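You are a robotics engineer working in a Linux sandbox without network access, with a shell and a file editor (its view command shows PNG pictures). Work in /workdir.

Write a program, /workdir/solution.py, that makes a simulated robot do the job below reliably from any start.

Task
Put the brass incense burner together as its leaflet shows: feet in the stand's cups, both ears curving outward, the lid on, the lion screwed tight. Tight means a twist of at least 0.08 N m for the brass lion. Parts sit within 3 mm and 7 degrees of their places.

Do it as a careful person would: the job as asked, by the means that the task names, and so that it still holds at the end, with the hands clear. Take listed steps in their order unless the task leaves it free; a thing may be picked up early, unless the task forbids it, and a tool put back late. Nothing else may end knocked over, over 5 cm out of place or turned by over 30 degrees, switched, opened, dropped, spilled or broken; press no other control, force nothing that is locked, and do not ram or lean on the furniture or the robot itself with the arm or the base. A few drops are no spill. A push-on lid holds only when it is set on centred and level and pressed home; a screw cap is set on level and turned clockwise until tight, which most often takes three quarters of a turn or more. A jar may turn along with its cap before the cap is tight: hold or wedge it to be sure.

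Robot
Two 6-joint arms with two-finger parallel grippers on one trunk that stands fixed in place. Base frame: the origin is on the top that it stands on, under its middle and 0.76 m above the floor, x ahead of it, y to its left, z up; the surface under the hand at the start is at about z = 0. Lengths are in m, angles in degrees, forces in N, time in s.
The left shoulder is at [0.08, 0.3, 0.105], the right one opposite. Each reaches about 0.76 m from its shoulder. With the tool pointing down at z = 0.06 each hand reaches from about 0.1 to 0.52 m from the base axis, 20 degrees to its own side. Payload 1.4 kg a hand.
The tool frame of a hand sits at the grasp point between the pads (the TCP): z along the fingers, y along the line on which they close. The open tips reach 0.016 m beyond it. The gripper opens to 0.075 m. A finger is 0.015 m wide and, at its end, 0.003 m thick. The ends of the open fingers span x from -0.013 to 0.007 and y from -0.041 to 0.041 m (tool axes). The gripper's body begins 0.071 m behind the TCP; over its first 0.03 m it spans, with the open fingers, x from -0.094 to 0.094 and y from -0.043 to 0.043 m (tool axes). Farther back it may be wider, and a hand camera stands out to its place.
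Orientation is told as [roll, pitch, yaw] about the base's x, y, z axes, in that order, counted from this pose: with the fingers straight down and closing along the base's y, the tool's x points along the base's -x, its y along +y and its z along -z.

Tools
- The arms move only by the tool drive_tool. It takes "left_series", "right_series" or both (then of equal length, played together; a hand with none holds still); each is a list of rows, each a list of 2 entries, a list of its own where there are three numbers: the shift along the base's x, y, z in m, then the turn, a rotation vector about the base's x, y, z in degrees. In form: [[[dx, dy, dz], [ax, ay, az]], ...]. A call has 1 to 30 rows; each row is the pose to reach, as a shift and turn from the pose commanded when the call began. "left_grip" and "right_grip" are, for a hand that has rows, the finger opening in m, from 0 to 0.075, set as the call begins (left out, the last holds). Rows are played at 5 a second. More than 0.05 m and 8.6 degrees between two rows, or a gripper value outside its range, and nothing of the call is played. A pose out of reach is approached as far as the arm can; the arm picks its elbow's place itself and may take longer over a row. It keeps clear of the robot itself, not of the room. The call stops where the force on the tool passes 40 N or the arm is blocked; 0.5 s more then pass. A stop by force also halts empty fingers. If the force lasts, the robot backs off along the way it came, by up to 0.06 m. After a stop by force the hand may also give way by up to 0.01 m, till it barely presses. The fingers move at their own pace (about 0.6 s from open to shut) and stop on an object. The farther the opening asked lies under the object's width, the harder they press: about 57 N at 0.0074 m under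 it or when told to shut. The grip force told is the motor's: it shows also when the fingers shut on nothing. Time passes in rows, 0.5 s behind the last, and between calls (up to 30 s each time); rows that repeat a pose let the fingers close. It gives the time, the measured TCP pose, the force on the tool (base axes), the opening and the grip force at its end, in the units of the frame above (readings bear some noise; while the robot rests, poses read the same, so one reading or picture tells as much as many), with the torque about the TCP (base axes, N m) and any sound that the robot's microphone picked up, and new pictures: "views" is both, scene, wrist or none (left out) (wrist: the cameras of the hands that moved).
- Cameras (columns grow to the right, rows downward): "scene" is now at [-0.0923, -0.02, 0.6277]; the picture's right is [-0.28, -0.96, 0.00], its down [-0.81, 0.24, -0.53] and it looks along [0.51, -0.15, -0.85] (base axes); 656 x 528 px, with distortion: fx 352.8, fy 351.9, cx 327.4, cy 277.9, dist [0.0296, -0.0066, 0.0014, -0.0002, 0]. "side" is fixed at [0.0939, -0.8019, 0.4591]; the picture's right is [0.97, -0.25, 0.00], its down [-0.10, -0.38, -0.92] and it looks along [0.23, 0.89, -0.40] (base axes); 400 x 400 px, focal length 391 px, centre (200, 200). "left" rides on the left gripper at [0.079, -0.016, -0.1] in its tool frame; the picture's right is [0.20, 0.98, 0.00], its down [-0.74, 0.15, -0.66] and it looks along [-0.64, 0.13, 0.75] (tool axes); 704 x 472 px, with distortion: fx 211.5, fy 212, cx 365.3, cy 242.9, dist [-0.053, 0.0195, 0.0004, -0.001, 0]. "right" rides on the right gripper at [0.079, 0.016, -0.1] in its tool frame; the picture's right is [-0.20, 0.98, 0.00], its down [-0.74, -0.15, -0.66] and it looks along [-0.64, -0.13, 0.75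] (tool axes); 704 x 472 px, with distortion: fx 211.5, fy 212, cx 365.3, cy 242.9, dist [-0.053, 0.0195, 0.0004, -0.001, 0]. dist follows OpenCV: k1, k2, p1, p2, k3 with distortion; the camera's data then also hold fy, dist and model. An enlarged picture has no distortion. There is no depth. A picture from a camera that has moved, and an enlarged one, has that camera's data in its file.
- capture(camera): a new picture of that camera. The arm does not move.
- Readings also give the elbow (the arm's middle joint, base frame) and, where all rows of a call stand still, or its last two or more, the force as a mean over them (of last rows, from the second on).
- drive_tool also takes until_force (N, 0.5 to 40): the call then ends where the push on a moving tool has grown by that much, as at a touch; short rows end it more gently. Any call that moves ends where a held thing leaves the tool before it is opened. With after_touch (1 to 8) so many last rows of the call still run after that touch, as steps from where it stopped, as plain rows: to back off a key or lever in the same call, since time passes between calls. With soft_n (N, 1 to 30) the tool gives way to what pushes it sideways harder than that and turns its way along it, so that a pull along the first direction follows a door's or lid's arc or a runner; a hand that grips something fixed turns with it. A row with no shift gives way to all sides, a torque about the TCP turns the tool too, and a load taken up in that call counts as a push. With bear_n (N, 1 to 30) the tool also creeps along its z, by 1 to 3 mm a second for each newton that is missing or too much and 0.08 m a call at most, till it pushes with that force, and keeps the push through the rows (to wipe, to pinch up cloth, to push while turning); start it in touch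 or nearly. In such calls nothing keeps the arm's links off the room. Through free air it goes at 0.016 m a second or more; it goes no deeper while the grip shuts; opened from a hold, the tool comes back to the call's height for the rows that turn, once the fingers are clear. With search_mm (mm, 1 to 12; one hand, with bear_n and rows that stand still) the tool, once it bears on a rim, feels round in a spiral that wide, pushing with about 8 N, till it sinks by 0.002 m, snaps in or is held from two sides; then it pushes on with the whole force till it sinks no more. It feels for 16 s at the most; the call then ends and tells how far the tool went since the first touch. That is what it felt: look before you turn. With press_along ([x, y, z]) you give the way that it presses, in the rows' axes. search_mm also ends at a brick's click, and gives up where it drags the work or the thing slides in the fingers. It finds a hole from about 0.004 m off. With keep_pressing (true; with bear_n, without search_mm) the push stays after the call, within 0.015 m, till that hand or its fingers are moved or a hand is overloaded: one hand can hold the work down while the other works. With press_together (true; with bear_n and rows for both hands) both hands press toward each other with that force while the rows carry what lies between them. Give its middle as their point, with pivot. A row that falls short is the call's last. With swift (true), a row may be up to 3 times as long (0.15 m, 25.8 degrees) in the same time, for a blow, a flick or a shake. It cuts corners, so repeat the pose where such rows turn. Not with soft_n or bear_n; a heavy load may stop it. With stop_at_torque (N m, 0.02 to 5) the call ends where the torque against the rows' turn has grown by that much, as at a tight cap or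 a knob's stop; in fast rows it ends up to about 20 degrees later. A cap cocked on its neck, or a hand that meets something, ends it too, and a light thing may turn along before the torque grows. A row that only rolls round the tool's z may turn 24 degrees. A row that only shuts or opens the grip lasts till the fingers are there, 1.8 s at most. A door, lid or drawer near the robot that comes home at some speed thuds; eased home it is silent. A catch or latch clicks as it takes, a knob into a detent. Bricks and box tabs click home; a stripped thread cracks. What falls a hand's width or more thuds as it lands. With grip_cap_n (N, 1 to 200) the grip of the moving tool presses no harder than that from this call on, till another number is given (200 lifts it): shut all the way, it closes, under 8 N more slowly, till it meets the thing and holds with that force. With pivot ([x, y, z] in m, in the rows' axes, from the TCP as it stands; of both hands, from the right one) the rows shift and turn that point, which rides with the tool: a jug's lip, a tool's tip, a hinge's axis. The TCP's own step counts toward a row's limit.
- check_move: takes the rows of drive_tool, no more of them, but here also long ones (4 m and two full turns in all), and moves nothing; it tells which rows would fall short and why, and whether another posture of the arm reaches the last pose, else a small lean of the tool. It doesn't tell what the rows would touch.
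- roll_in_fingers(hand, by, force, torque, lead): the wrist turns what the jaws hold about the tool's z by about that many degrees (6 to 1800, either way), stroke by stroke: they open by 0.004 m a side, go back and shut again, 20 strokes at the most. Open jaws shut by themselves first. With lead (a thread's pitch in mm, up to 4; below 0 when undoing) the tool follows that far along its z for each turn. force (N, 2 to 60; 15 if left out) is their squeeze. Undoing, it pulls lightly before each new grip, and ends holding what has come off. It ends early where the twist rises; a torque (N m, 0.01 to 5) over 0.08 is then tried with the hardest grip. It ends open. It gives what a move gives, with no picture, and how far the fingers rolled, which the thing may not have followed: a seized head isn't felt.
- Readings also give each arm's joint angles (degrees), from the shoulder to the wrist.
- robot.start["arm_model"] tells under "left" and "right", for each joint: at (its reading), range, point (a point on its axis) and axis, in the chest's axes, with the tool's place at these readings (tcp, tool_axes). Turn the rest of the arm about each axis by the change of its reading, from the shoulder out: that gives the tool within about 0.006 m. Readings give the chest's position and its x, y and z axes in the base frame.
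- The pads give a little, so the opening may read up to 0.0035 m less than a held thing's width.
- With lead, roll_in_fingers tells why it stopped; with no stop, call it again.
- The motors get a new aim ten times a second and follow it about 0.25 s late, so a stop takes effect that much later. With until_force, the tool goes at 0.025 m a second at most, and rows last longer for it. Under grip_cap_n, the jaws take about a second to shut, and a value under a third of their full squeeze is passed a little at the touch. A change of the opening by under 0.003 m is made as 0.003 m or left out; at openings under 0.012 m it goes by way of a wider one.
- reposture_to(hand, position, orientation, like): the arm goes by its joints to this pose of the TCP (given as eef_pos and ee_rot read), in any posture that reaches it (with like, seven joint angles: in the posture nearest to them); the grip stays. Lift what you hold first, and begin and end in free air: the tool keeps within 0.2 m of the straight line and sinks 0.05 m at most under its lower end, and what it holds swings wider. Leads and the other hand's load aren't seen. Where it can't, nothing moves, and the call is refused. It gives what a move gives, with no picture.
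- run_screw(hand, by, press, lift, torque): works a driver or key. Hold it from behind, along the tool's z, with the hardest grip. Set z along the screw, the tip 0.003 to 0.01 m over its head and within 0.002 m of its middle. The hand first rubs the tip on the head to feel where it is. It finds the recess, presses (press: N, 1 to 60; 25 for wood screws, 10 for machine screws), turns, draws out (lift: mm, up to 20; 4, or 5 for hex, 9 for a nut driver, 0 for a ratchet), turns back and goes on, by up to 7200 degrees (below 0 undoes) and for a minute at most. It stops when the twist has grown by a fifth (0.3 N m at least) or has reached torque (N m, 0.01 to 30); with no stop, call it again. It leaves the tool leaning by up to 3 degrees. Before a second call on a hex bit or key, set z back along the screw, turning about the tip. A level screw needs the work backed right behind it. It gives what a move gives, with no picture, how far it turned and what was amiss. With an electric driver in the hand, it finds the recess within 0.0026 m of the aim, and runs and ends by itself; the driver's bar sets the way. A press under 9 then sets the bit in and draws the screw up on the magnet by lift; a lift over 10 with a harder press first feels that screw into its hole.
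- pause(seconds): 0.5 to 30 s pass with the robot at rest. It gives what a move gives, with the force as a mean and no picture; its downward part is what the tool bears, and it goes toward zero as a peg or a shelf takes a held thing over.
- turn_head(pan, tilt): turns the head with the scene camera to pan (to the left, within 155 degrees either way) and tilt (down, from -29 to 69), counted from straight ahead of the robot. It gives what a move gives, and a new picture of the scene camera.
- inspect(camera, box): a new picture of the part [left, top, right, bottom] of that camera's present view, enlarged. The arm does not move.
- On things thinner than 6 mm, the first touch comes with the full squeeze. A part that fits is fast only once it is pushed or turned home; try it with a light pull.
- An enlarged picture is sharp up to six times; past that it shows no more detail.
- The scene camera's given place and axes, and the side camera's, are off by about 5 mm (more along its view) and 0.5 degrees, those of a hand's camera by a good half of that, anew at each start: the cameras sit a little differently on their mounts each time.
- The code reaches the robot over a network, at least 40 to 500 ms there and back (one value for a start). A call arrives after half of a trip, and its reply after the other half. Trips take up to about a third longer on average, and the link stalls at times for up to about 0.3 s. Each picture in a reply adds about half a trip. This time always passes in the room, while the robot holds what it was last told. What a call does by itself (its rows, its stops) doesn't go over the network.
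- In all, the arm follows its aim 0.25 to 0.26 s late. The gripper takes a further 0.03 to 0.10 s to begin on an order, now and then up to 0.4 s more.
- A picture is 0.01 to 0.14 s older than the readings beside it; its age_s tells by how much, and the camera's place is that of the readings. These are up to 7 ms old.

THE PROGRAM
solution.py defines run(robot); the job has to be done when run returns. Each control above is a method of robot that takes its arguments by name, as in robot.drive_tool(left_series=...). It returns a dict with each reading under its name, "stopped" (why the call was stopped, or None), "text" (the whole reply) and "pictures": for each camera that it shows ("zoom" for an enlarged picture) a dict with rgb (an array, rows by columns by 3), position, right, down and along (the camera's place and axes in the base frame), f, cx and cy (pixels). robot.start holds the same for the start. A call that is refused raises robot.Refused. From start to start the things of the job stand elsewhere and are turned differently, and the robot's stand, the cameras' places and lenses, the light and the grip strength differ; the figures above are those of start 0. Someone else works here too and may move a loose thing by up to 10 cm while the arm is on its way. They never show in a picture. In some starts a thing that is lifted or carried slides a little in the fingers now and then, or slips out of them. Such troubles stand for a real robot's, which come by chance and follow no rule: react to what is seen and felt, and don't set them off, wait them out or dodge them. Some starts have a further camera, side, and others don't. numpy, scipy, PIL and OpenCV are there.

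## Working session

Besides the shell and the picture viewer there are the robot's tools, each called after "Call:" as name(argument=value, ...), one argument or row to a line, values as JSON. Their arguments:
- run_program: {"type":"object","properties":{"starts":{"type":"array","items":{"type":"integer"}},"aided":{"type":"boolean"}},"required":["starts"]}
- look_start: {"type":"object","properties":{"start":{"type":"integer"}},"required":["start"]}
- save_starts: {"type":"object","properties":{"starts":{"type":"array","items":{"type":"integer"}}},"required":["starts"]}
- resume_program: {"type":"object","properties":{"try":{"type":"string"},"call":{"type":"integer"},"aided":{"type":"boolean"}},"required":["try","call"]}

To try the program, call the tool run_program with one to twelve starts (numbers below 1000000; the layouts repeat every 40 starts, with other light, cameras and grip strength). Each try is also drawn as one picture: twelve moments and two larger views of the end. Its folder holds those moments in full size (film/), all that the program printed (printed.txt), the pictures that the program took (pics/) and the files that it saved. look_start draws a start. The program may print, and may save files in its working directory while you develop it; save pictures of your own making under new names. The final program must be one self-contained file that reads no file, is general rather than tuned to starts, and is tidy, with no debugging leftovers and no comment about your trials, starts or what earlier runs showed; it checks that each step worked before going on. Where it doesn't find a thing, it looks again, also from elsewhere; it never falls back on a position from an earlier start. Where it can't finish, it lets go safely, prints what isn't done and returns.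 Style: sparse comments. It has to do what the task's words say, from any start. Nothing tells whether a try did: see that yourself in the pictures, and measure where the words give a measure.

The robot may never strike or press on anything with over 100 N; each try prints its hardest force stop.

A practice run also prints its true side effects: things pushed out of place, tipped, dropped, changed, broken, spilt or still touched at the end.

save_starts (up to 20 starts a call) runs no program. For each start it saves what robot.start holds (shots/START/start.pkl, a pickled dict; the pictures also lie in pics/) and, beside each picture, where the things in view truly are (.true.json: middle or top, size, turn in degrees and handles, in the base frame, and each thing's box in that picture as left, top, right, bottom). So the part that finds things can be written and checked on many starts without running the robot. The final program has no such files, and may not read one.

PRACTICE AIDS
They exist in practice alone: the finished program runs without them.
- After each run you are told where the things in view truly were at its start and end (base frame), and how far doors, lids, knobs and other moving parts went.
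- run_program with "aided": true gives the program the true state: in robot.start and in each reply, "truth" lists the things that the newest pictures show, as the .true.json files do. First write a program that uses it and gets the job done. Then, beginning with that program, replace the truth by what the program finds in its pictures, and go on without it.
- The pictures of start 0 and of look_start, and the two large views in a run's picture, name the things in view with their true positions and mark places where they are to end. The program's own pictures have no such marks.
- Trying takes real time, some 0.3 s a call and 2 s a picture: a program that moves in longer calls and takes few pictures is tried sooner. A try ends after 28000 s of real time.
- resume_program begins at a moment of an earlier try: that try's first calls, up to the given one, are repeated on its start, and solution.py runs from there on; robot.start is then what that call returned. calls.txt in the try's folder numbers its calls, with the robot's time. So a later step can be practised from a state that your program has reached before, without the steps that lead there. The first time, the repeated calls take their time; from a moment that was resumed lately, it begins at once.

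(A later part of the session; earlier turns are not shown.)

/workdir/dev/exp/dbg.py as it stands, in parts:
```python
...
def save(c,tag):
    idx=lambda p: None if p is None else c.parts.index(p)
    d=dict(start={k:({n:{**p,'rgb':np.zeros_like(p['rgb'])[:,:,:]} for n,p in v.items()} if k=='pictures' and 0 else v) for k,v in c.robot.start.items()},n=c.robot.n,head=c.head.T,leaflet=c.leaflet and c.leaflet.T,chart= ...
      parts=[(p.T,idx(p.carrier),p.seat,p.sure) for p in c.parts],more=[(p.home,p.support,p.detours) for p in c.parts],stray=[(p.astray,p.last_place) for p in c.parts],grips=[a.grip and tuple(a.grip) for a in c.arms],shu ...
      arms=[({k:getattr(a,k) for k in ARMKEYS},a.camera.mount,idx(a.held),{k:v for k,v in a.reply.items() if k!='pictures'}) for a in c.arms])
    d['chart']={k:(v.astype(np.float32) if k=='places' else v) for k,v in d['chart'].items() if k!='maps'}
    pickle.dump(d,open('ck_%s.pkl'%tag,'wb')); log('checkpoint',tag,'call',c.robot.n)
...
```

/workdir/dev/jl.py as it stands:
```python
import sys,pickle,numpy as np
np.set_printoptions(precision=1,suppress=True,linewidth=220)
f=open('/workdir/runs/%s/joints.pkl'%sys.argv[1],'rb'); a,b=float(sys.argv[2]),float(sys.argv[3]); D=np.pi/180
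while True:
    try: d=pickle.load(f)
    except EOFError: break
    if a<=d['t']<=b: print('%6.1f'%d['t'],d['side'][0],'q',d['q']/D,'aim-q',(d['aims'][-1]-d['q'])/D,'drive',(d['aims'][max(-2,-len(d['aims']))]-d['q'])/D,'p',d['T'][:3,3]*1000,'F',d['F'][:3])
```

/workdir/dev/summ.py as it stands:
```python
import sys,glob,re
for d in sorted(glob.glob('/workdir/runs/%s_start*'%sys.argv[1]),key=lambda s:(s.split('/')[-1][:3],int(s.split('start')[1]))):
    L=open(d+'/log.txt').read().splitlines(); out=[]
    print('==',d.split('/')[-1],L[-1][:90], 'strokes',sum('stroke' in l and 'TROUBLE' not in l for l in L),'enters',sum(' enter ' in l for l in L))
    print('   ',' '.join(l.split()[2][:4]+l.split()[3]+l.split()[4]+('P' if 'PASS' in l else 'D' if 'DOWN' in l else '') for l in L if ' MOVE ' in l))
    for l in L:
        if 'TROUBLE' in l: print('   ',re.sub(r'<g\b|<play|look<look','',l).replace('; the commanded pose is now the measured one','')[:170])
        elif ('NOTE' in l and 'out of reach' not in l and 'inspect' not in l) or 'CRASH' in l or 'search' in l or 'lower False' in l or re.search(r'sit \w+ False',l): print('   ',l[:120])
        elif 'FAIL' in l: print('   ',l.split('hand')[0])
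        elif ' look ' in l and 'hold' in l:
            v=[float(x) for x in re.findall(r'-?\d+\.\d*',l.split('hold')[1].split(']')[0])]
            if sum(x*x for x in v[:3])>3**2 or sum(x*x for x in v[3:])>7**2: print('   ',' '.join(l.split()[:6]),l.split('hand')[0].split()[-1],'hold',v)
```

Call:
run_program(
  starts=[154,194,159,163,164,152,156,128,135,142,148,160],
  aided=true,
)

```text
start 154: the program ran to its end; ended at 1358 s after 691 calls; force stops 0; side effects: none; picture: runs/051_start154/film.png
truly, at the start (base frame, m): burner stand middle [0.128, -0.074, 0.017], turned -40.0 degrees; burner bowl middle [0.337, -0.199, 0.052], turned -57.0 degrees; burner lid middle [0.235, 0.083, 0.025], turned -140.0 degrees; burner ear middle [0.415, -0.072, 0.053], turned 44.0 degrees; burner ear middle [0.463, -0.123, 0.053], turned 44.0 degrees; brass lion middle [0.313, -0.004, 0.01], turned -12.0 degrees; sweets box leaflet middle [0.567, 0.326, 0.133], turned 135.0 degrees; wooden ear block middle [0.428, -0.108, 0.014], turned -46.0 degrees; burner leaflet middle [0.682, 0.034, 0.134], turned 38.0 degrees; dining chair middle [0.455, -0.313, -0.342], turned -132.0 degrees
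truly, at the end (base frame, m): burner stand middle [0.128, -0.074, 0.017], turned -40.0 degrees; burner bowl middle [0.129, -0.074, 0.078], turned 79.0 degrees; burner lid middle [0.13, -0.074, 0.148], turned 63.0 degrees; burner ear middle [0.143, -0.003, 0.128], turned 79.0 degrees; burner ear middle [0.114, -0.145, 0.128], turned -101.0 degrees; brass lion middle [0.131, -0.074, 0.189], turned -71.0 degrees; lotus seed dish middle [0.541, 0.562, 0.023], turned 145.0 degrees; sweets box leaflet middle [0.567, 0.326, 0.133], turned 135.0 degrees
Trying again: stopped in row 9 (right hand): the held thing left the tool; the commanded pose is now the measured one
Trying again: stopped in row 6 (right hand): the held thing left the tool; the commanded pose is now the measured one
The burner is assembled.

start 194: the program ran to its end; ended at 1135 s after 604 calls; force stops 0; side effects: none; picture: runs/051_start194/film.png
truly, at the start (base frame, m): burner stand middle [0.128, -0.074, 0.017], turned -40.0 degrees; burner bowl middle [0.337, -0.199, 0.052], turned -57.0 degrees; burner lid middle [0.235, 0.083, 0.025], turned -140.0 degrees; burner ear middle [0.415, -0.072, 0.053], turned 44.0 degrees; burner ear middle [0.463, -0.123, 0.053], turned 44.0 degrees; brass lion middle [0.313, -0.004, 0.01], turned -12.0 degrees; sweets box leaflet middle [0.567, 0.326, 0.133], turned 135.0 degrees; wooden ear block middle [0.428, -0.108, 0.014], turned -46.0 degrees; burner leaflet middle [0.682, 0.034, 0.134], turned 38.0 degrees; lotus seed dish middle [0.541, 0.562, 0.023], turned 145.0 degrees; dining chair middle [0.455, -0.313, -0.342], turned -132.0 degrees
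truly, at the end (base frame, m): burner stand middle [0.128, -0.074, 0.017], turned -40.0 degrees; burner bowl middle [0.129, -0.074, 0.078], turned 79.0 degrees; burner lid middle [0.129, -0.074, 0.148], turned 59.0 degrees; burner ear middle [0.142, -0.003, 0.128], turned 79.0 degrees; burner ear middle [0.114, -0.145, 0.128], turned -101.0 degrees; brass lion middle [0.13, -0.073, 0.189], turned -70.0 degrees; lotus seed dish middle [0.541, 0.562, 0.023], turned 145.0 degrees; sweets box leaflet middle [0.567, 0.326, 0.133], turned 135.0 degrees
Trying again: stopped in row 1 (right hand): the held thing left the tool; the commanded pose is now the measured one
The burner is assembled.

start 159: the program ran to its end; ended at 1477 s after 687 calls; force stops 0; side effects: none; picture: runs/051_start159/film.png
truly, at the start (base frame, m): burner stand middle [0.336, 0.058, 0.017], turned -41.0 degrees; burner bowl middle [0.305, -0.173, 0.052], turned -75.0 degrees; burner lid middle [0.187, 0.039, 0.025], turned -44.0 degrees; burner ear middle [0.41, -0.056, 0.053], turned 48.0 degrees; burner ear middle [0.462, -0.103, 0.053], turned 48.0 degrees; brass lion middle [0.206, 0.157, 0.01], turned -22.0 degrees; burner leaflet middle [0.522, 0.183, 0.133], turned -45.0 degrees; wooden ear block middle [0.426, -0.091, 0.014], turned -42.0 degrees; sweets box leaflet middle [0.637, 0.397, 0.133], turned 135.0 degrees; dining chair middle [0.526, -0.242, -0.342], turned -132.0 degrees
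truly, at the end (base frame, m): burner stand middle [0.336, 0.058, 0.017], turned -41.0 degrees; burner bowl middle [0.335, 0.058, 0.078], turned -162.0 degrees; burner lid middle [0.336, 0.058, 0.148], turned 166.0 degrees; burner ear middle [0.404, 0.08, 0.128], turned 18.0 degrees; burner ear middle [0.266, 0.035, 0.128], turned -162.0 degrees; brass lion middle [0.334, 0.057, 0.189], turned 139.0 degrees
Trying again: the lion has been moved
Trying again: a pose is out of reach
The burner is assembled.

start 163: the program ran to its end; ended at 1001 s after 545 calls; force stops 0; side effects: none; picture: runs/051_start163/film.png
truly, at the start (base frame, m): burner stand middle [0.345, -0.006, 0.017], turned -36.0 degrees; burner bowl middle [0.414, -0.193, 0.052], turned -58.0 degrees; burner lid middle [0.234, 0.071, 0.025], turned 38.0 degrees; burner ear middle [0.487, -0.08, 0.053], turned 52.0 degrees; burner ear middle [0.542, -0.123, 0.053], turned 52.0 degrees; brass lion middle [0.155, -0.051, 0.01], turned 165.0 degrees; wooden ear block middle [0.506, -0.113, 0.014], turned -38.0 degrees; sweets box leaflet middle [0.637, 0.326, 0.133], turned 135.0 degrees; burner leaflet middle [0.531, 0.112, 0.133], turned -47.0 degrees; dining chair middle [0.526, -0.313, -0.342], turned -132.0 degrees
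truly, at the end (base frame, m): burner stand middle [0.345, -0.006, 0.017], turned -36.0 degrees; burner bowl middle [0.345, -0.006, 0.078], turned 83.0 degrees; burner lid middle [0.345, -0.005, 0.148], turned -125.0 degrees; burner ear middle [0.337, -0.078, 0.128], turned -97.0 degrees; burner ear middle [0.354, 0.066, 0.128], turned 83.0 degrees; brass lion middle [0.343, -0.004, 0.189], turned 50.0 degrees; fish sauce bottle cap middle [-0.12, -0.163, 0.264], turned 155.0 degrees; fish sauce bottle middle [-0.12, -0.163, 0.134], turned 155.0 degrees
The burner is assembled.

start 164: the program ran to its end; ended at 1156 s after 540 calls; force stops 0; side effects: none; picture: runs/051_start164/film.png
truly, at the start (base frame, m): burner stand middle [0.332, -0.035, 0.017], turned -45.0 degrees; burner bowl middle [0.39, -0.238, 0.052], turned -19.0 degrees; burner lid middle [0.246, 0.066, 0.025], turned 166.0 degrees; burner ear middle [0.206, -0.061, 0.012], turned -33.0 degrees; burner ear middle [0.565, -0.147, 0.053], turned 38.0 degrees; brass lion middle [0.383, 0.055, 0.01], turned 94.0 degrees; wooden ear block middle [0.532, -0.129, 0.014], turned -52.0 degrees; burner leaflet middle [0.522, 0.112, 0.133], turned -45.0 degrees; sweets box leaflet middle [0.637, 0.326, 0.133], turned 135.0 degrees; lotus seed dish middle [0.612, 0.562, 0.023], turned 145.0 degrees; dining chair middle [0.526, -0.313, -0.342], turned -132.0 degrees
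truly, at the end (base frame, m): burner stand middle [0.332, -0.035, 0.017], turned -45.0 degrees; burner bowl middle [0.332, -0.035, 0.078], turned 74.0 degrees; burner lid middle [0.331, -0.035, 0.148], turned 37.0 degrees; burner ear middle [0.312, -0.105, 0.128], turned -106.0 degrees; burner ear middle [0.352, 0.034, 0.128], turned 74.0 degrees; brass lion middle [0.33, -0.034, 0.189], turned 49.0 degrees; fish sauce bottle cap middle [-0.12, -0.163, 0.264], turned 155.0 degrees; fish sauce bottle middle [-0.12, -0.163, 0.134], turned 155.0 degrees
The burner is assembled.

start 152: the program ran to its end; ended at 1277 s after 604 calls; force stops 0; side effects: none; picture: runs/051_start152/film.png
truly, at the start (base frame, m): burner stand middle [0.256, 0.073, 0.017], turned -39.0 degrees; burner bowl middle [0.339, -0.106, 0.052], turned -48.0 degrees; burner lid middle [0.315, 0.18, 0.025], turned -45.0 degrees; burner ear middle [0.355, 0.121, 0.012], turned -31.0 degrees; burner ear middle [0.545, -0.064, 0.053], turned 76.0 degrees; brass lion middle [0.185, -0.033, 0.01], turned -119.0 degrees; burner leaflet middle [0.526, 0.187, 0.133], turned -46.0 degrees; wooden ear block middle [0.507, -0.07, 0.014], turned -14.0 degrees; sweets box leaflet middle [0.637, 0.397, 0.133], turned 135.0 degrees; dining chair middle [0.526, -0.242, -0.342], turned -132.0 degrees
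truly, at the end (base frame, m): burner stand middle [0.256, 0.073, 0.017], turned -39.0 degrees; burner bowl middle [0.256, 0.073, 0.078], turned 81.0 degrees; burner lid middle [0.256, 0.073, 0.148], turned 166.0 degrees; burner ear middle [0.245, 0.002, 0.128], turned -99.0 degrees; burner ear middle [0.267, 0.145, 0.128], turned 81.0 degrees; brass lion middle [0.257, 0.071, 0.189], turned -177.0 degrees; burner leaflet middle [0.526, 0.187, 0.133], turned -46.0 degrees
The burner is assembled.

start 156: the program ran to its end; ended at 1175 s after 662 calls; force stops 0; side effects: none; picture: runs/051_start156/film.png
truly, at the start (base frame, m): burner stand middle [0.332, 0.035, 0.017], turned -45.0 degrees; burner bowl middle [0.374, -0.155, 0.052], turned -66.0 degrees; burner lid middle [0.258, 0.16, 0.025], turned -145.0 degrees; burner ear middle [0.45, -0.029, 0.053], turned 61.0 degrees; burner ear middle [0.511, -0.063, 0.053], turned 61.0 degrees; brass lion middle [0.219, 0.005, 0.01], turned -22.0 degrees; burner leaflet middle [0.523, 0.184, 0.133], turned -45.0 degrees; wooden ear block middle [0.473, -0.059, 0.014], turned -29.0 degrees; sweets box leaflet middle [0.637, 0.397, 0.133], turned 135.0 degrees; dining chair middle [0.526, -0.242, -0.342], turned -132.0 degrees
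truly, at the end (base frame, m): burner stand middle [0.332, 0.035, 0.017], turned -45.0 degrees; burner bowl middle [0.333, 0.036, 0.078], turned 74.0 degrees; burner lid middle [0.333, 0.036, 0.148], turned 129.0 degrees; burner ear middle [0.313, -0.034, 0.128], turned -106.0 degrees; burner ear middle [0.352, 0.105, 0.128], turned 74.0 degrees; brass lion middle [0.331, 0.034, 0.189], turned 133.0 degrees
The burner is assembled.

start 128: the program ran to its end; ended at 2099 s after 909 calls; force stops 0; side effects: none; picture: runs/051_start128/film.png
truly, at the start (base frame, m): burner stand middle [0.164, -0.101, 0.017], turned 164.0 degrees; burner bowl middle [0.392, -0.276, 0.052], turned -32.0 degrees; burner lid middle [0.252, 0.028, 0.025], turned -103.0 degrees; burner ear middle [0.463, -0.16, 0.053], turned 43.0 degrees; burner ear middle [0.342, -0.045, 0.012], turned 115.0 degrees; brass lion middle [0.245, -0.188, 0.023], turned -44.0 degrees; wooden ear block middle [0.476, -0.196, 0.014], turned -47.0 degrees; lotus seed dish middle [0.576, 0.527, 0.023], turned 145.0 degrees; burner leaflet middle [0.487, 0.077, 0.133], turned -45.0 degrees; sweets box leaflet middle [0.602, 0.291, 0.133], turned 135.0 degrees; dining chair middle [0.267, 0.568, -0.342], turned 45.0 degrees; dining chair middle [0.491, -0.348, -0.342], turned -132.0 degrees; sweets box lid middle [0.601, 0.707, 0.041], turned 135.0 degrees
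truly, at the end (base frame, m): burner stand middle [0.164, -0.101, 0.017], turned 164.0 degrees; burner bowl middle [0.164, -0.101, 0.078], turned 43.0 degrees; burner lid middle [0.164, -0.101, 0.148], turned 114.0 degrees; burner ear middle [0.217, -0.051, 0.128], turned 43.0 degrees; burner ear middle [0.111, -0.15, 0.128], turned -137.0 degrees; brass lion middle [0.163, -0.103, 0.189], turned 149.0 degrees; fish sauce bottle cap middle [-0.156, -0.198, 0.264], turned 155.0 degrees; fish sauce bottle middle [-0.156, -0.198, 0.134], turned 155.0 degrees
Trying again: the lion is not where it was expected
Trying again: the lion is not where it was expected
The burner is assembled.

start 135: the program ran to its end; ended at 1204 s after 588 calls; force stops 0; side effects: none; picture: runs/051_start135/film.png
truly, at the start (base frame, m): burner stand middle [0.319, -0.034, 0.017], turned -46.0 degrees; burner bowl middle [0.4, -0.252, 0.052], turned -54.0 degrees; burner lid middle [0.249, 0.082, 0.025], turned 155.0 degrees; burner ear middle [0.475, -0.137, 0.053], turned 40.0 degrees; burner ear middle [0.52, -0.191, 0.053], turned 40.0 degrees; brass lion middle [0.201, 0.003, 0.01], turned -30.0 degrees; wooden ear block middle [0.486, -0.173, 0.014], turned -50.0 degrees; lotus seed dish middle [0.576, 0.527, 0.023], turned 145.0 degrees; burner leaflet middle [0.487, 0.077, 0.133], turned -45.0 degrees; sweets box leaflet middle [0.602, 0.291, 0.133], turned 135.0 degrees; dining chair middle [0.491, -0.348, -0.342], turned -132.0 degrees; dining chair middle [0.267, 0.568, -0.342], turned 45.0 degrees; sweets box lid middle [0.601, 0.707, 0.041], turned 135.0 degrees
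truly, at the end (base frame, m): burner stand middle [0.319, -0.034, 0.017], turned -46.0 degrees; burner bowl middle [0.319, -0.034, 0.078], turned 73.0 degrees; burner lid middle [0.318, -0.034, 0.148], turned 22.0 degrees; burner ear middle [0.298, -0.103, 0.128], turned -107.0 degrees; burner ear middle [0.34, 0.035, 0.128], turned 73.0 degrees; brass lion middle [0.316, -0.033, 0.189], turned 48.0 degrees; fish sauce bottle cap middle [-0.156, -0.198, 0.264], turned 155.0 degrees; fish sauce bottle middle [-0.156, -0.198, 0.134], turned 155.0 degrees
The burner is assembled.

start 142: the program ran to its end; ended at 1055 s after 524 calls; force stops 0; side effects: none; picture: runs/051_start142/film.png
truly, at the start (base frame, m): burner stand middle [0.332, -0.035, 0.017], turned -45.0 degrees; burner bowl middle [0.301, -0.239, 0.052], turned -49.0 degrees; burner lid middle [0.228, 0.027, 0.025], turned -130.0 degrees; burner ear middle [0.434, 0.001, 0.02], turned 63.0 degrees; burner ear middle [0.517, -0.142, 0.053], turned 20.0 degrees; brass lion middle [0.12, -0.034, 0.01], turned -119.0 degrees; wooden ear block middle [0.491, -0.114, 0.014], turned -70.0 degrees; burner leaflet middle [0.522, 0.112, 0.133], turned -45.0 degrees; sweets box leaflet middle [0.637, 0.326, 0.133], turned 135.0 degrees; dining chair middle [0.526, -0.313, -0.342], turned -132.0 degrees
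truly, at the end (base frame, m): burner stand middle [0.332, -0.035, 0.017], turned -45.0 degrees; burner bowl middle [0.332, -0.035, 0.078], turned 75.0 degrees; burner lid middle [0.332, -0.034, 0.148], turned 81.0 degrees; burner ear middle [0.313, -0.105, 0.128], turned -105.0 degrees; burner ear middle [0.351, 0.035, 0.128], turned 75.0 degrees; brass lion middle [0.331, -0.033, 0.189], turned 50.0 degrees; fish sauce bottle cap middle [-0.12, -0.163, 0.264], turned 155.0 degrees; fish sauce bottle middle [-0.12, -0.163, 0.134], turned 155.0 degrees
The burner is assembled.

start 148: the program ran to its end; ended at 776 s after 435 calls; force stops 0; side effects: none; picture: runs/051_start148/film.png
truly, at the start (base frame, m): burner stand middle [0.297, 0.071, 0.017], turned -45.0 degrees; burner bowl middle [0.27, -0.117, 0.052], turned -66.0 degrees; burner lid middle [0.233, 0.216, 0.025], turned -18.0 degrees; burner ear middle [0.343, 0.178, 0.012], turned -20.0 degrees; burner ear middle [0.212, 0.019, 0.012], turned -140.0 degrees; brass lion middle [0.163, 0.128, 0.01], turned 94.0 degrees; burner leaflet middle [0.487, 0.218, 0.133], turned -45.0 degrees; wooden ear block middle [0.463, 0.004, 0.014], turned -45.0 degrees; sweets box leaflet middle [0.602, 0.432, 0.133], turned 135.0 degrees; dining chair middle [0.491, -0.207, -0.342], turned -132.0 degrees
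truly, at the end (base frame, m): burner stand middle [0.297, 0.071, 0.017], turned -45.0 degrees; burner bowl middle [0.297, 0.071, 0.078], turned -165.0 degrees; burner lid middle [0.216, 0.24, 0.025], turned -19.0 degrees; burner ear middle [0.366, 0.091, 0.128], turned 16.0 degrees; burner ear middle [0.226, 0.082, 0.012], turned -17.0 degrees; brass lion middle [0.147, -0.071, 0.01], turned 21.0 degrees; burner leaflet middle [0.487, 0.218, 0.133], turned -45.0 degrees
Trying again: stopped in row 12 (left hand): the held thing left the tool; the commanded pose is now the measured one
Trying again: the block has been moved
Trying again: stopped in row 10 (right hand): the held thing left the tool; the commanded pose is now the measured one
Trying again: there is no way to move the ear
Trying again: there is no way to move the ear
Trying again: there is no way to move the ear
Trying again: there is no way to move the ear
Trying again: there is no way to move the ear
Trying again: there is no way to move the ear
Trying again: there is no way to move the ear
Trying again: there is no way to move the ear
Trying again: there is no way to move the ear
Not done: the ear is not in its place; the lid is not in its place; the lion is not in its place; the lion is not screwed tight

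start 160: the program ran to its end; ended at 1163 s after 645 calls; force stops 0; side effects: none; picture: runs/051_start160/film.png
truly, at the start (base frame, m): burner stand middle [0.237, -0.033, 0.017], turned -98.0 degrees; burner bowl middle [0.298, -0.244, 0.052], turned -94.0 degrees; burner lid middle [0.405, 0.001, 0.025], turned -173.0 degrees; burner ear middle [0.428, -0.234, 0.053], turned 8.0 degrees; burner ear middle [0.337, -0.095, 0.012], turned 66.0 degrees; brass lion middle [0.462, -0.104, 0.01], turned 56.0 degrees; wooden ear block middle [0.418, -0.27, 0.014], turned -82.0 degrees; burner leaflet middle [0.599, -0.14, 0.133], turned -90.0 degrees; dining chair middle [0.301, -0.443, -0.342], turned -177.0 degrees
truly, at the end (base frame, m): burner stand middle [0.237, -0.033, 0.017], turned -98.0 degrees; burner bowl middle [0.237, -0.033, 0.078], turned -99.0 degrees; burner lid middle [0.236, -0.034, 0.148], turned 113.0 degrees; burner ear middle [0.248, 0.038, 0.128], turned 81.0 degrees; burner ear middle [0.226, -0.105, 0.128], turned -99.0 degrees; brass lion middle [0.238, -0.035, 0.189], turned -121.0 degrees; wooden ear block middle [0.419, -0.271, 0.014], turned -82.0 degrees; fish sauce bottle cap middle [-0.05, 0.12, 0.264], turned 110.0 degrees; fish sauce bottle middle [-0.05, 0.12, 0.134], turned 110.0 degrees
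Trying again: the lion has been moved
Trying again: stopped in row 11 (right hand): the held thing left the tool; the commanded pose is now the measured one
Trying again: stopped in row 8 (left hand): the held thing left the tool; the commanded pose is now the measured one
The burner is assembled.
```

```bash
cd /workdir/dev; export OMP_NUM_THREADS=1 OPENBLAS_NUM_THREADS=1; python3 summ.py 051 | cut -c1-150; grep -n "MOVE\|checkpoint\|TROUBLE" ../runs/051_start148/log.txt | cut -c1-130 | head -40; ls ../runs/051_start148/film ../runs/051_start148/ck*
```

```text
== 051_start128 2096 END calls 909 cpu 253 [] strokes 25 enters 13
    ear12.3rD bowl0.4r ear6.1rP ear0.4l ear0.1r lid0.0l lion1.6l lion2.6l lion3.4r
    121 look 7 r ok x1 ear:0.71/0.82 hold [-1.9, 2.7, 0.6, 0.6, 0.2, 4.0]
    566 look 41 l ok x1 lid:0.59/0.79 hold [3.6, 0.0, 3.7, -0.1, 0.5, -0.7]
     656 TROUBLE the lion is not where it was expected @ <approach<pick<advance
     656  look 47 l FAIL x2 lion:0.38/0.66 
     714 TROUBLE the lion is not where it was expected @ <approach<pick<advance
     714  look 49 l FAIL x2 lion:0.37/0.69 
== 051_start135 1202 END calls 588 cpu 166 [] strokes 15 enters 1
    bowl0.2r ear0.0r ear9.3rP ear5.0lP ear0.2r lid0.0r lion6.0lD lion0.5l
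== 051_start142 1053 END calls 524 cpu 147 [] strokes 15 enters 1
    ear10.0rD bowl0.4r ear0.0r ear3.3r lid0.0r lion1.2r
    379 look 30 r ok x1 ear:0.56/0.58 hold [1.2, -1.4, -2.9, -1.0, 3.7, 0.4]
== 051_start148  776 END calls 435 cpu 220 ['the ear is not in its place', 'the lid is not in its place',  strokes 0 enters 0
    ear12.0lD ear10.2lD bowl0.6r ear10.4lP ear0.1r ear3.9r ear3.9r lion4.4lD lid2.5rD earnone- earnone- earnone- earnone- earnone- earnone- earnone- e
     106 TROUBLE stopped in row 12 (left hand): the held thing left the tool @ play<follow<slide<pick
     252   lower False [-0.2  0.7  6.2 -0.   0.   0.2]
     466 TROUBLE the block has been moved @ glance<glance<approach<pick<advance
     505    NOTE drive_tool heard: thud
     509 TROUBLE stopped in row 10 (right hand): the held thing left the tool @ play<follow<travel
     649 TROUBLE there is no way to move the ear @ shoving<advance<work<run
     663 TROUBLE there is no way to move the ear @ shoving<advance<work<run
     678 TROUBLE there is no way to move the ear @ shoving<advance<work<run
     692 TROUBLE there is no way to move the ear @ shoving<advance<work<run
     706 TROUBLE there is no way to move the ear @ shoving<advance<work<run
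     719 TROUBLE there is no way to move the ear @ shoving<advance<work<run
     733 TROUBLE there is no way to move the ear @ shoving<advance<work<run
     747 TROUBLE there is no way to move the ear @ shoving<advance<work<run
     762 TROUBLE there is no way to move the ear @ shoving<advance<work<run
== 051_start152 1275 END calls 604 cpu 237 [] strokes 15 enters 1
    lion8.4lD bowl0.3r ear0.2r lid5.5lD ear8.4lP ear0.0r lid0.0r lion3.2r
== 051_start154 1356 END calls 691 cpu 183 [] strokes 15 enters 1
    bowl0.6r ear2.6rD ear16.2rD ear5.7rP ear0.0l ear8.2rP ear8.8rP ear9.7rP ear4.8lP ear0.2r lid0.1l lion4.0l
     525 TROUBLE stopped in row 9 (right hand): the held thing left the tool @ play<follow<slide<pick
     566 TROUBLE stopped in row 6 (right hand): the held thing left the tool @ play<follow<slide<pick
    624 look 44 r ok x1 ear:0.42/0.81 hold [0.2, -1.2, 2.9, -1.2, -1.9, -1.1]
    849 look 63 l ok x1 lid:0.51/0.79 hold [-2.0, 0.6, 5.6, 0.4, 0.4, -0.1]
== 051_start156 1174 END calls 662 cpu 177 [] strokes 15 enters 1
    bowl0.6r lion6.4lD ear0.1r ear9.3rP ear4.6lP ear0.1r lid0.0r lion1.2l
    373 look 30 r ok x1 ear:0.63/0.79 hold [5.9, 0.1, 3.6, 0.1, 1.6, 0.6]
    432 look 36 l ok x1 ear:0.47/0.75 hold [0.0, -0.0, 0.1, -0.3, 8.2, -0.2]
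     516   lower False [ 2.1  1.7 16.7  0.8 -0.8 -0. ]
== 051_start159 1474 END calls 687 cpu 177 [] strokes 17 enters 1
    bowl0.6l bowl0.6l ear0.0r ear9.4rP ear4.6lP ear0.1r lid0.3r lion1.2l lion11.3lD lion0.7r
     100 TROUBLE the lion has been moved @ glance<glance<approach<pick<advance
    172 look 8 l ok x1 bowl:0.59/0.54 hold [2.5, 0.2, -1.7, 0.2, 0.9, -0.2]
     540   lower False [ 0.7  5.5 16.6  0.9 -0.5  0.2]
     671   lower False [ 0.1  2.2  7.8  0.6 -0.4  0.1]
     768 TROUBLE a pose is out of reach @ slide<align<seat
== 051_start160 1162 END calls 645 cpu 180 [] strokes 15 enters 1
    ear12.5rD bowl0.1l ear6.4rP ear6.4rP ear7.0rP ear0.1l ear0.0r lid0.0l lid0.0l lion4.4r
     228 TROUBLE the lion has been moved @ glance<glance<approach<pick<advance
     282 TROUBLE stopped in row 11 (right hand): the held thing left the tool @ play<follow<slide<pick
     425   lower False [-3.1 -3.2 17.1 -0.1 -0.2 -0.5]
     580 TROUBLE stopped in row 8 (left hand): the held thing left the tool @ play<follow<travel
    689 look 55 r ok x1 lion:0.68/0.53 hold [-2.6, 0.3, 1.7, -2.2, -4.0, -0.8]
     724   lower False [ 0.8  1.8  4.6  1.4 -0.7  0.6]
== 051_start163 1000 END calls 545 cpu 147 [] strokes 15 enters 1
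    bowl0.5r ear0.1r ear9.4rP ear4.7lP ear0.2r lid0.0r lion0.5l
    456 look 39 r ok x1 lid:0.59/0.79 hold [2.5, 0.6, 1.8, -0.4, -0.5, 0.3]
    544 look 48 l ok x1 lion:0.63/0.49 hold [2.8, 0.1, 1.2, 0.5, -0.7, 0.2]
== 051_start164 1154 END calls 540 cpu 158 [] strokes 15 enters 1
    lion5.5rD bowl0.1r ear8.2rP ear0.3l ear0.1r lid0.0r lion2.5l
    531 look 41 r ok x1 lid:0.63/0.82 hold [3.3, 0.1, 2.0, 0.2, -0.2, 0.1]
== 051_start194 1135 END calls 604 cpu 177 [] strokes 15 enters 1
    bowl0.6r ear2.6rD ear16.1rD ear6.0rP ear0.0l ear8.3rP ear4.8lP ear0.2r lid0.1l lion4.0l
     114 TROUBLE stopped in row 1 (right hand): the held thing left the tool @ play<follow<travel
    260 look 17 r ok x29 ear:0.50/0.28 hold [-24.8, -3.1, -2.4, 4.5, -75.1, 6.0]
     281    NOTE drive_tool the right forearm leant on something, up to 23 N
     284    NOTE drive_tool the right forearm leant on something, up to 21 N
     289    NOTE drive_tool the right forearm leant on something, up to 20 N
     292    NOTE drive_tool the right forearm leant on something, up to 20 N
     295    NOTE drive_tool the right forearm leant on something, up to 20 N
     297    NOTE drive_tool the right forearm leant on something, up to 20 N
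     299    NOTE drive_tool the right forearm leant on something, up to 20 N
     300    NOTE drive_tool the right forearm leant on something, up to 19 N
     301    NOTE drive_tool the right forearm leant on something, up to 14 N
     302    NOTE drive_tool the right forearm leant on something, up to 9 N
    435 look 30 r ok x1 ear:0.51/0.84 hold [0.3, -1.0, 3.2, -0.1, -1.3, -0.5]
8:  52 checkpoint 01 call 25
9:  52 MOVE ear 12.0 l w11 z39 t23>23 DOWN [14. -5.] 2s
17: 106 TROUBLE stopped in row 12 (left hand): the held thing left the tool; the commanded pose is now the measured one @ play<pla
21: 120 checkpoint 02 call 51
22: 120 MOVE ear 10.2 l w11 z41 t16>17 DOWN [16. -5.] 2s
36: 181 checkpoint 03 call 86
37: 181 MOVE bowl 0.6 r w58 z98 t36>36 2s
63: 300 checkpoint 04 call 162
64: 300 MOVE ear 10.4 l w18 z8 t19>98 PASS@[21  0 28] 2s
80: 389 checkpoint 05 call 205
81: 389 MOVE ear 0.1 r w30 z57 t82>44 0s
94: 454 checkpoint 06 call 249
95: 454 MOVE ear 3.9 r w11 z25 t8>92 2s
98: 466 TROUBLE the block has been moved @ glance<glance<approach<pick<advance
102: 479 checkpoint 07 call 266
103: 479 MOVE ear 3.9 r w11 z25 t8>92 2s
114: 509 TROUBLE stopped in row 10 (right hand): the held thing left the tool; the commanded pose is now the measured one @ play<p
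118: 521 checkpoint 08 call 294
119: 521 MOVE lion 4.4 l w23 z4 t21>20 DOWN [14. -9.] 9s
133: 588 checkpoint 09 call 329
134: 588 MOVE lid 2.5 r w22 z38 t52>52 DOWN [21. 24.] 4s
148: 649 checkpoint 10 call 367
149: 649 MOVE ear none - - 4s
150: 649 TROUBLE there is no way to move the ear @ shoving<advance<g<work<run
153: 663 checkpoint 11 call 375
154: 663 MOVE ear none - - 4s
155: 663 TROUBLE there is no way to move the ear @ shoving<advance<g<work<run
158: 678 checkpoint 12 call 383
159: 678 MOVE ear none - - 4s
160: 678 TROUBLE there is no way to move the ear @ shoving<advance<g<work<run
163: 692 checkpoint 13 call 391
164: 692 MOVE ear none - - 4s
165: 692 TROUBLE there is no way to move the ear @ shoving<advance<g<work<run
168: 706 checkpoint 14 call 399
169: 706 MOVE ear none - - 3s
170: 706 TROUBLE there is no way to move the ear @ shoving<advance<g<work<run
173: 719 checkpoint 15 call 407
174: 719 MOVE ear none - - 4s
175: 719 TROUBLE there is no way to move the ear @ shoving<advance<g<work<run
178: 733 checkpoint 16 call 415
../runs/051_start148/ck_01.pkl
../runs/051_start148/ck_02.pkl
../runs/051_start148/ck_03.pkl
../runs/051_start148/ck_04.pkl
../runs/051_start148/ck_05.pkl
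../runs/051_start148/ck_06.pkl
../runs/051_start148/ck_07.pkl
../runs/051_start148/ck_08.pkl
../runs/051_start148/ck_09.pkl
../runs/051_start148/ck_10.pkl
../runs/051_start148/ck_11.pkl
../runs/051_start148/ck_12.pkl
../runs/051_start148/ck_13.pkl
../runs/051_start148/ck_14.pkl
../runs/051_start148/ck_15.pkl
../runs/051_start148/ck_16.pkl
../runs/051_start148/ck_17.pkl
../runs/051_start148/ck_18.pkl

../runs/051_start148/film:
00_0s.png
01_27s.png
02_89s.png
03_118s.png
04_166s.png
05_225s.png
06_264s.png
07_330s.png
08_408s.png
09_505s.png
10_632s.png
11_776s.png
```

View /workdir/runs/051_start148/film.png

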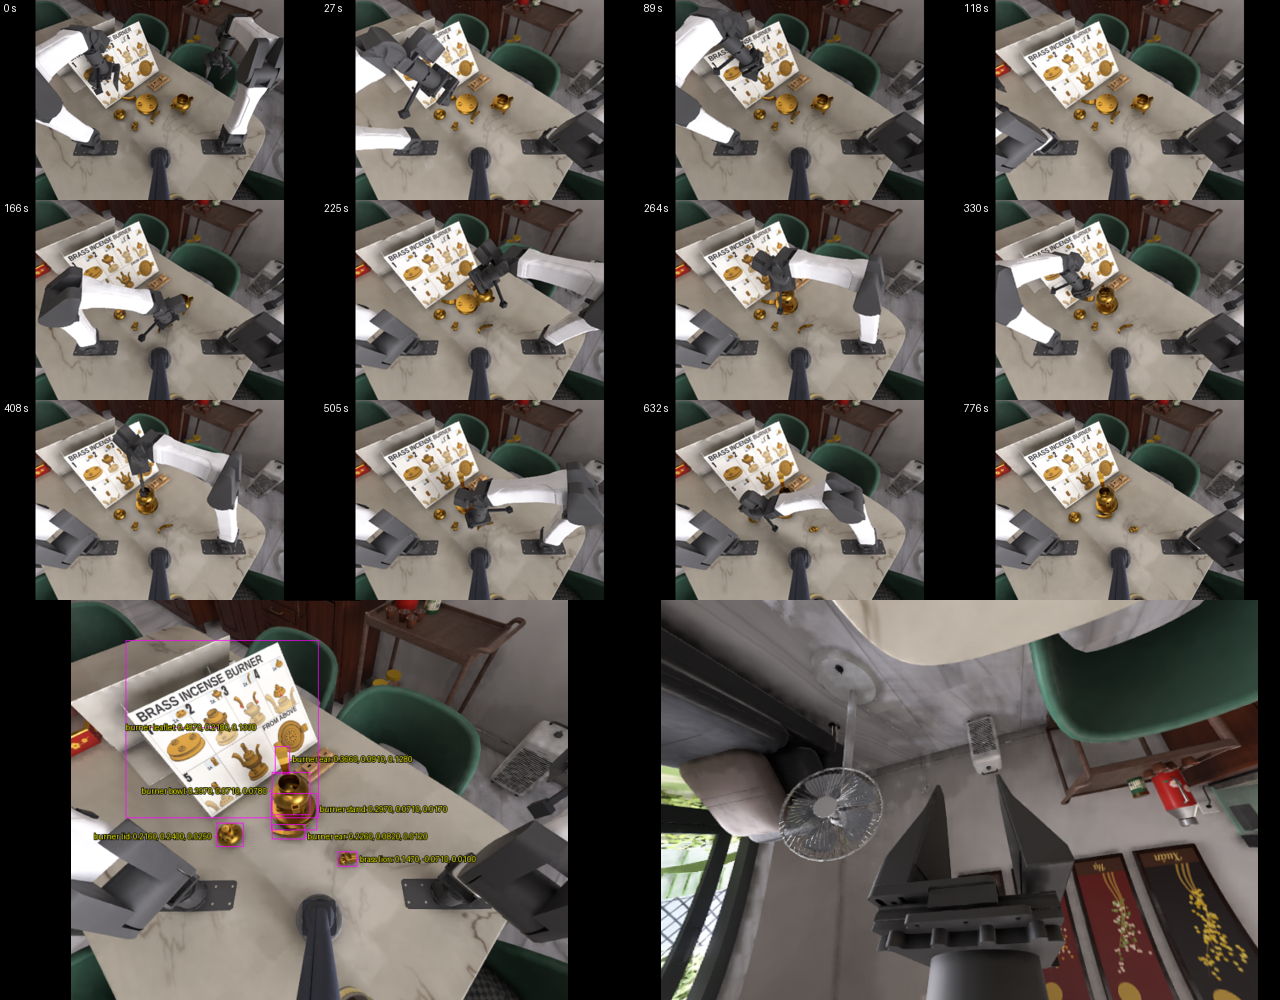

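```bash
cd /workdir/dev; export OMP_NUM_THREADS=1 OPENBLAS_NUM_THREADS=1; sed -n '/^ 1[0-9][0-9] /p;/^ 2[0-9][0-9] /p;/^ 3[0-1][0-9] /p' ../runs/051_start194/log.txt | grep -v glance | cut -c1-170 | head -50; python3 jl.py 051_start194 255 310 | cut -c1-200; ls ../runs/051_start194/film; grep -l "leant" ../runs/*/log.txt
```

```text
 100    shut right 57.1 36.4
 100   grasp bowl gap 57.1 of 58.0
 104  look 7 r ok x1 bowl:0.67/0.65 hand [-0.1 -0.4  0.3 -0.1  0.1  0. ] subj [-7.  -2.2 35.3 -0. ] hold [ 1.5  0.3 -0.3 -0.3  0.1  0.2] 0.2s
 104 seat right
 112    STOPPED stopped in row 1 (right hand): the held thing left the tool; the commanded pose is now the measured one
 114 TROUBLE stopped in row 1 (right hand): the held thing left the tool; the commanded pose is now the measured one @ play<play<follow<travel<g
 114 withdraw
 118 lose right
 126   sit bowl True [ 0.3  0.4  0.3  0.3 -0.3  0.4]
 126   sit bowl True [ 0.3  0.4  0.3  0.3 -0.3  0.4]
 126 overview 1.0s stand [133.2 -75.   17.2] d[ -0.   0. -10.] bowl [133.4 -75.   78.8] d[ -0.  -0. -10.] lid [241.4  82.3  25. ] d[  0.   0. -10.] block [ 433.4 -110.2  
 126 checkpoint 02 call 53
 126 MOVE ear 2.6 r w30 z58 t74>8 DOWN [ 18. -24.] 5s
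 147  look 8 r ok x1 ear:0.75/0.82 block:0.44/0.49 hand [ 0.  -0.4  1.  -0.5  0.  -0.3] subj [-0.  -0.   0.2 -0.5] 0.2s
 151  look 9 r ok x1 ear:0.57/0.73 block:0.47/0.45 hand [ 0.4 -0.7  0.6 -0.2 -0.1  0.2] subj [ 0.4 -0.2 -0.2 -1. ] 0.2s
 155    shut right 29.2 53.0
 155   grasp ear gap 29.2 of 30.0
 155 draw_out right
 171  look 10 r ok x1 block:0.50/0.55 ear:0.65/0.62 hand [-0.1  0.5  0.   0.3 -0.2 -0. ] subj [-2.2  1.9  0.1 -0.5] hold [ 0.7  0.2  0.8 -1.3  0.1  0.6] 0.2s
 174  look 11 r ok x1 ear:0.60/0.46 hand [-0.4  0.3 -0.3 -0.  -0.   0.3] subj [ 0.7 -1.5 12.3 -5.7] hold [-0.  -0.5  0.2  5.4  0.3  1.3] 0.2s
 174 put_down right
 187    carried gap 29.0
 187  look 12 r ok x1 ear:0.57/0.69 hand [-1.3  1.5  0.6  0.9  0.3  0.8] subj [-226.4 -151.   -13.5  -31.6] hold [-0.   0.  -0.  -0.4 -0.2 -0.1] 0.1s
 190  look 13 r ok x1 ear:0.57/0.71 hand [-0.4  0.5  0.9  0.5 -0.   0.1] subj [ -0.4  -1.6 -29.2  -0.5] hold [-0.  -0.   0.1 -0.1  0.2  0. ] 0.2s
 205 overview 0.7s stand [133.3 -74.9  17.2] d[ -0.   0. -10.] bowl [133.6 -75.1  78.6] d[ -0.  -0. -10.] lid [241.4  82.3  25. ] d[  0.   0. -10.] block [ 432.6 -109.5  
 205 checkpoint 03 call 101
 205 MOVE ear 16.1 r w11 z10 t-44>41 DOWN [ 29. -13.] 4s
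 227  look 14 r ok x1 ear:0.88/0.68 block:0.64/0.67 hand [ 1.3  0.1  4.6  2.3 -1.3 -0.3] subj [-0.4  0.5  1.1 -0.4] 0.3s
 231  look 15 r ok x1 ear:0.89/-1.00 block:0.65/0.76 hand [-0.2  0.5  0.3 -0.1 -0.1  0.1] subj [0.3 0.3 0.9 0.2] 0.2s
 237    shut right 10.5 53.2
 237   grasp ear gap 10.5 of 11.0
 237 draw_out right
 257  look 16 r ok x1 block:0.65/0.67 ear:0.90/-1.00 hand [ 0.1 -0.1 -0.2 -0.1  0.   0. ] subj [-0.1  0.   0.1  0.2] hold [-0.3 -0.6  0.8  1.4 -0.1  1.1] 0.2s
 260 find_load right
 260  look 17 r ok x29 ear:0.50/0.28 hand [ 0.   0.1 -0.   0.   0.   0. ] subj [-11.6  16.2  -8.2  -3.7] hold [-24.8  -3.1  -2.4   4.5 -75.1   6. ] 1.5s
 260 checkpoint 04 call 136
 260 MOVE ear 6.0 r w11 z23 t-64>81 PASS@[39  0 19] 0s
 260 hand_over right
 281    NOTE drive_tool the right forearm leant on something, up to 23 N
 284    carried gap 9.9
 284  look 18 r ok x1 ear:0.54/0.59 hand [-2.  -2.8  0.4  1.  -0.7 -0.3] subj [-18.6  50.4  77.4  -8.4] hold [ 1.   0.2 -2.5  0.3 -3.7 -0.8] 0.1s
 284    NOTE drive_tool the right forearm leant on something, up to 21 N
 289  look 19 l ok x1 ear:0.66/0.66 hand [ 0.9 -4.   4.9 -0.6 -0.2 -0.5] subj [-3.8 -0.2  3.4  0.3] 0.1s
 289    NOTE drive_tool the right forearm leant on something, up to 20 N
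 292  look 20 l ok x1 ear:0.74/0.63 hand [ 1.   0.8  0.1 -0.  -0.   0.3] subj [-0.3 -0.1  0.2 -0.2] 0.1s
 292    NOTE drive_tool the right forearm leant on something, up to 20 N
 295    NOTE drive_tool the right forearm leant on something, up to 20 N
 297    NOTE drive_tool the right forearm leant on something, up to 20 N
 299    NOTE drive_tool the right forearm leant on something, up to 20 N
 300    shut left 29.0 53.4
 255.2 r q [ 43.1  36.4  87.7  60.6 132.7 -90.3] aim-q [-0.1 -1.  -0.3 -0.4  0.8 -0. ] drive [-0.4 -1.8  0.4  0.3  1.2  0.4] p [ 451.1 -133.3   63.8] F [ 0.6  0.7 -1.9]
 256.8 r q [ 43.1  36.3  87.2  61.1 132.8 -90.2] aim-q [-0.2 -1.1 -0.2 -0.3  0.7 -0.1] drive [-0.5 -1.9 -0.9  0.4  1.7  0.2] p [ 451.6 -132.2   66.9] F [ 1.2  2.5 -0.9]
 259.7 r q [ 43.   36.2  85.2  63.8 132.3 -90.4] aim-q [-0.1 -1.1 -0.2 -0.3  0.7 -0.1] drive [-0.5 -1.9 -0.9  0.4 -0.3 -0.8] p [ 452.1 -132.2   74.4] F [ 0.2  0.7 -1.1]
 273.5 r q [ 55.9   6.6 117.6  12.3 142.4 -31.5] aim-q [-0.1 -0.8  0.  -0.7  0.5 -0.4] drive [ 0.3 -1.6  0.7 -1.3  1.5  0.3] p [387.  -77.3 139.3] F [ 0.5  0.9 -1.3]
 283.6 r q [ 61.1  13.2 135.3 -75.8 147.6  33.6] aim-q [-0.1  2.7  2.9 -0.7  0.   0.3] drive [-0.4  3.8  2.1 -1.4 -0.9  0.9] p [386.9  28.4 204.2] F [-0.1  0.5  5.7]
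 289.1 l q [ 7.6 33.6 59.9 86.2 33.2 55.1] aim-q [-0.3  1.2 -1.4  0.8 -1.  -0.9] drive [ 0.1  1.7 -2.2  1.6 -1.4 -0.3] p [425.4  90.7 235.1] F [-5.2 -1.3 -2.6]
 292.2 l q [11.1 29.8 73.1 69.8 32.3 62.9] aim-q [-0.3 -0.3 -1.2  1.3 -0.9 -0.8] drive [ 0.1 -1.  -0.2  0.2 -1.6 -0.4] p [421.7  64.7 206.7] F [ 2.3  0.8 -0.1]
 295.2 l q [13.9 28.6 76.7 63.4 32.2 67.3] aim-q [ 0.  -0.  -1.   0.6 -0.6 -0.4] drive [ 0.3 -0.9 -0.1 -0.3 -1.4 -0. ] p [416.2  44.8 200.7] F [ 1.3  0.9 -0.5]
 296.8 l q [13.8 28.6 76.8 63.3 31.2 67.5] aim-q [-0.1  0.1 -0.9  0.5 -0.6 -0.6] drive [-0.1  0.1 -0.9 -0.3 -1.5 -0.6] p [415.9  44.1 203.3] F [ 1.9 -0.6  0. ]
 298.6 l q [13.9 28.6 76.8 63.3 31.  67.4] aim-q [-0.1  0.2 -0.9  0.6 -0.5 -0.6] drive [-0.1  0.2 -0.9  0.6 -1.4 -1. ] p [415.6  43.8 203.9] F [ 0.6  0.1 -1. ]
 299.9 l q [13.8 28.7 76.7 63.3 31.  67.4] aim-q [-0.1  0.1 -0.8  0.5 -0.5 -0.6] drive [-0.1  0.1 -0.8  0.5 -0.5 -0.6] p [415.8  43.9 203.9] F [-0.8 -0.3 -0.6]
 301.0 r q [ 61.   12.9 135.3 -75.4 147.7  33.7] aim-q [ 0.   1.1  0.6 -0.5  0.  -0.2] drive [ 0.   1.1  0.6 -0.5  0.  -0.2] p [387.3  27.4 205.2] F [-0.8 -0.3  1.1]
 302.2 r q [ 61.1  12.9 135.1 -75.4 147.9  33.7] aim-q [ 0.   1.1  0.8 -0.5 -0.1 -0.2] drive [ 0.   1.1  0.8 -0.5 -0.1 -0.2] p [387.5  27.7 205.9] F [-0.8 -0.5  2.3]
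 305.9 r q [ 70.5   7.3 139.5 -80.4 157.1  25.4] aim-q [-0.2  0.4  0.3 -0.1 -0.5  0.7] drive [ 0.1 -1.   0.7 -0.8  0.5 -0.1] p [329.9  25.3 220.3] F [ 0.6 -0.3 -0.6]
00_0s.png
01_44s.png
02_103s.png
03_160s.png
04_205s.png
05_289s.png
06_363s.png
07_511s.png
08_631s.png
09_866s.png
10_1017s.png
11_1135s.png
../runs/051_start194/log.txt
```

```bash
cd /workdir/dev; export OMP_NUM_THREADS=1 OPENBLAS_NUM_THREADS=1; python3 - <<'E'
from PIL import Image
d='/workdir/runs/051_start194/'
ims=[Image.open(d+'film/05_289s.png').convert('RGB'),Image.open(d+'L017.jpg'),Image.open(d+'L016.jpg')]
a=ims[0].resize((820,int(820*ims[0].height/ims[0].width))); M=Image.new('RGB',(1520,max(a.height,560))); M.paste(a,(0,0))
for k,i in enumerate(ims[1:]): M.paste(i.resize((700,int(700*i.height/i.width))),(820,k*290))
M.save('/tmp/m.png')
E
sed -n 1,76p src/10_kin.py
```

```text
# ---------------------------------------------------------------- kinematics

TOOL_DOWN = np.diag([-1.0, 1.0, -1.0])
JOINTS = [0, 1, 3, 4, 5, 6]


class Chain:
    """One arm: yaw, three parallel pitch joints, wrist swing and roll."""

    def __init__(self, model, chest):
        self.at = np.array(model["at"])[JOINTS] * DEG
        self.limits = np.array(model["range"])[JOINTS] * DEG
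        self.points = np.array(model["point"])[JOINTS] + chest
        self.axes = unit(np.array(model["axis"])[JOINTS])
        axes = Rotation.from_matrix(np.array(model["tool_axes"]).T).as_matrix()
        self.tool = pose(np.array(model["tcp"]) + chest, axes)
        self.level = np.array([0, 0, 90, 0, 90, 0]) * DEG
        tool, p, a = self.frames(self.level)
        self.sign = np.sign([a[0, 2], a[1, 1], a[2, 1], a[3, 1], -a[4, 2], a[5, 0]])
        wrist = np.array([p[4, 0], p[0, 1], p[5, 2]])
        self.base, self.shoulder = p[0], p[1] - [p[0, 0], p[0, 1], 0]
        self.upper = complex(*(p[2] - p[1])[[2, 0]])
        self.fore = complex(*(p[3] - p[2])[[2, 0]])
        self.neck = wrist[0] - p[3, 0]
        self.wrist = apply(inv(tool), wrist)

    def frames(self, q):
        T, points, axes = np.eye(4), [], []
        for point, axis, turn in zip(self.points, self.axes, q - self.at):
            points.append(apply(T, point))
            axes.append(T[:3, :3] @ axis)
            R = rot(axis * turn)
            T = T @ pose(point - R @ point, R)
        return T @ self.tool, np.array(points), np.array(axes)

    def fk(self, q):
        return self.frames(q)[0]

    def jacobian(self, q):
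        tool, points, axes = self.frames(q)
        return np.vstack([np.cross(axes, tool[:3, 3] - points).T, axes.T])

    def ik(self, T):
        """Joint angles for one pose or a stack of poses; NaN where out of reach."""
        w = T[..., :3, :3] @ self.wrist + T[..., :3, 3]
        dx, dy = w[..., 0] - self.base[0], w[..., 1] - self.base[1]
        yaw = np.arctan2(dy, dx)
        c, s = np.cos(yaw)[..., None], np.sin(yaw)[..., None]
        ahead = c * T[..., 0, :3] + s * T[..., 1, :3]
        left = c * T[..., 1, :3] - s * T[..., 0, :3]
        swing = -np.arcsin(np.clip(left[..., 2], -1, 1))
        pitch = np.arctan2(-T[..., 2, 2], ahead[..., 2])
        roll = np.arctan2(left[..., 0], left[..., 1])
        goal = (w[..., 2] + self.neck * np.sin(pitch) - self.shoulder[2]
                + 1j * (np.hypot(dx, dy) - self.neck * np.cos(pitch) - self.shoulder[0]))
        a, b = abs(self.upper), abs(self.fore)
        with np.errstate(invalid="ignore"):
            bend = np.arccos((np.abs(goal) ** 2 - a * a - b * b) / (2 * a * b))
        elbow = bend - np.angle(self.fore / self.upper)
        lift = np.angle(goal / (self.upper + self.fore * np.exp(1j * np.nan_to_num(elbow))))
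        return self.level + self.sign * np.stack([yaw, lift, elbow, pitch - lift - elbow, swing, roll], -1)

    def skeleton(self, q):
        """Shoulder, elbow, the forearm's two ends, the wrist and the motor that juts from it."""
        yaw, lift, elbow, pitch = np.moveaxis((q - self.level) * self.sign, -1, 0)[:4]
        links = [np.full_like(yaw, complex(*self.shoulder[[2, 0]]), complex), self.upper * np.exp(1j * lift),
                 *(link * np.exp(1j * (lift + elbow)) for link in (self.fore.real, 1j * self.fore.imag)),
                 *(link * np.exp(1j * (lift + elbow + pitch)) for link in (1j * self.neck, 0.07))]
        p, yaw = np.cumsum(np.stack(links, -1), -1), yaw[..., None]
        return np.stack([self.base[0] + p.imag * np.cos(yaw), self.base[1] + p.imag * np.sin(yaw), p.real], -1)

    def room(self, q):
        """Least distance of the joints from their ends."""
        return np.nan_to_num(np.minimum(q - self.limits[:, 0], self.limits[:, 1] - q).min(-1), nan=-9.0)
```

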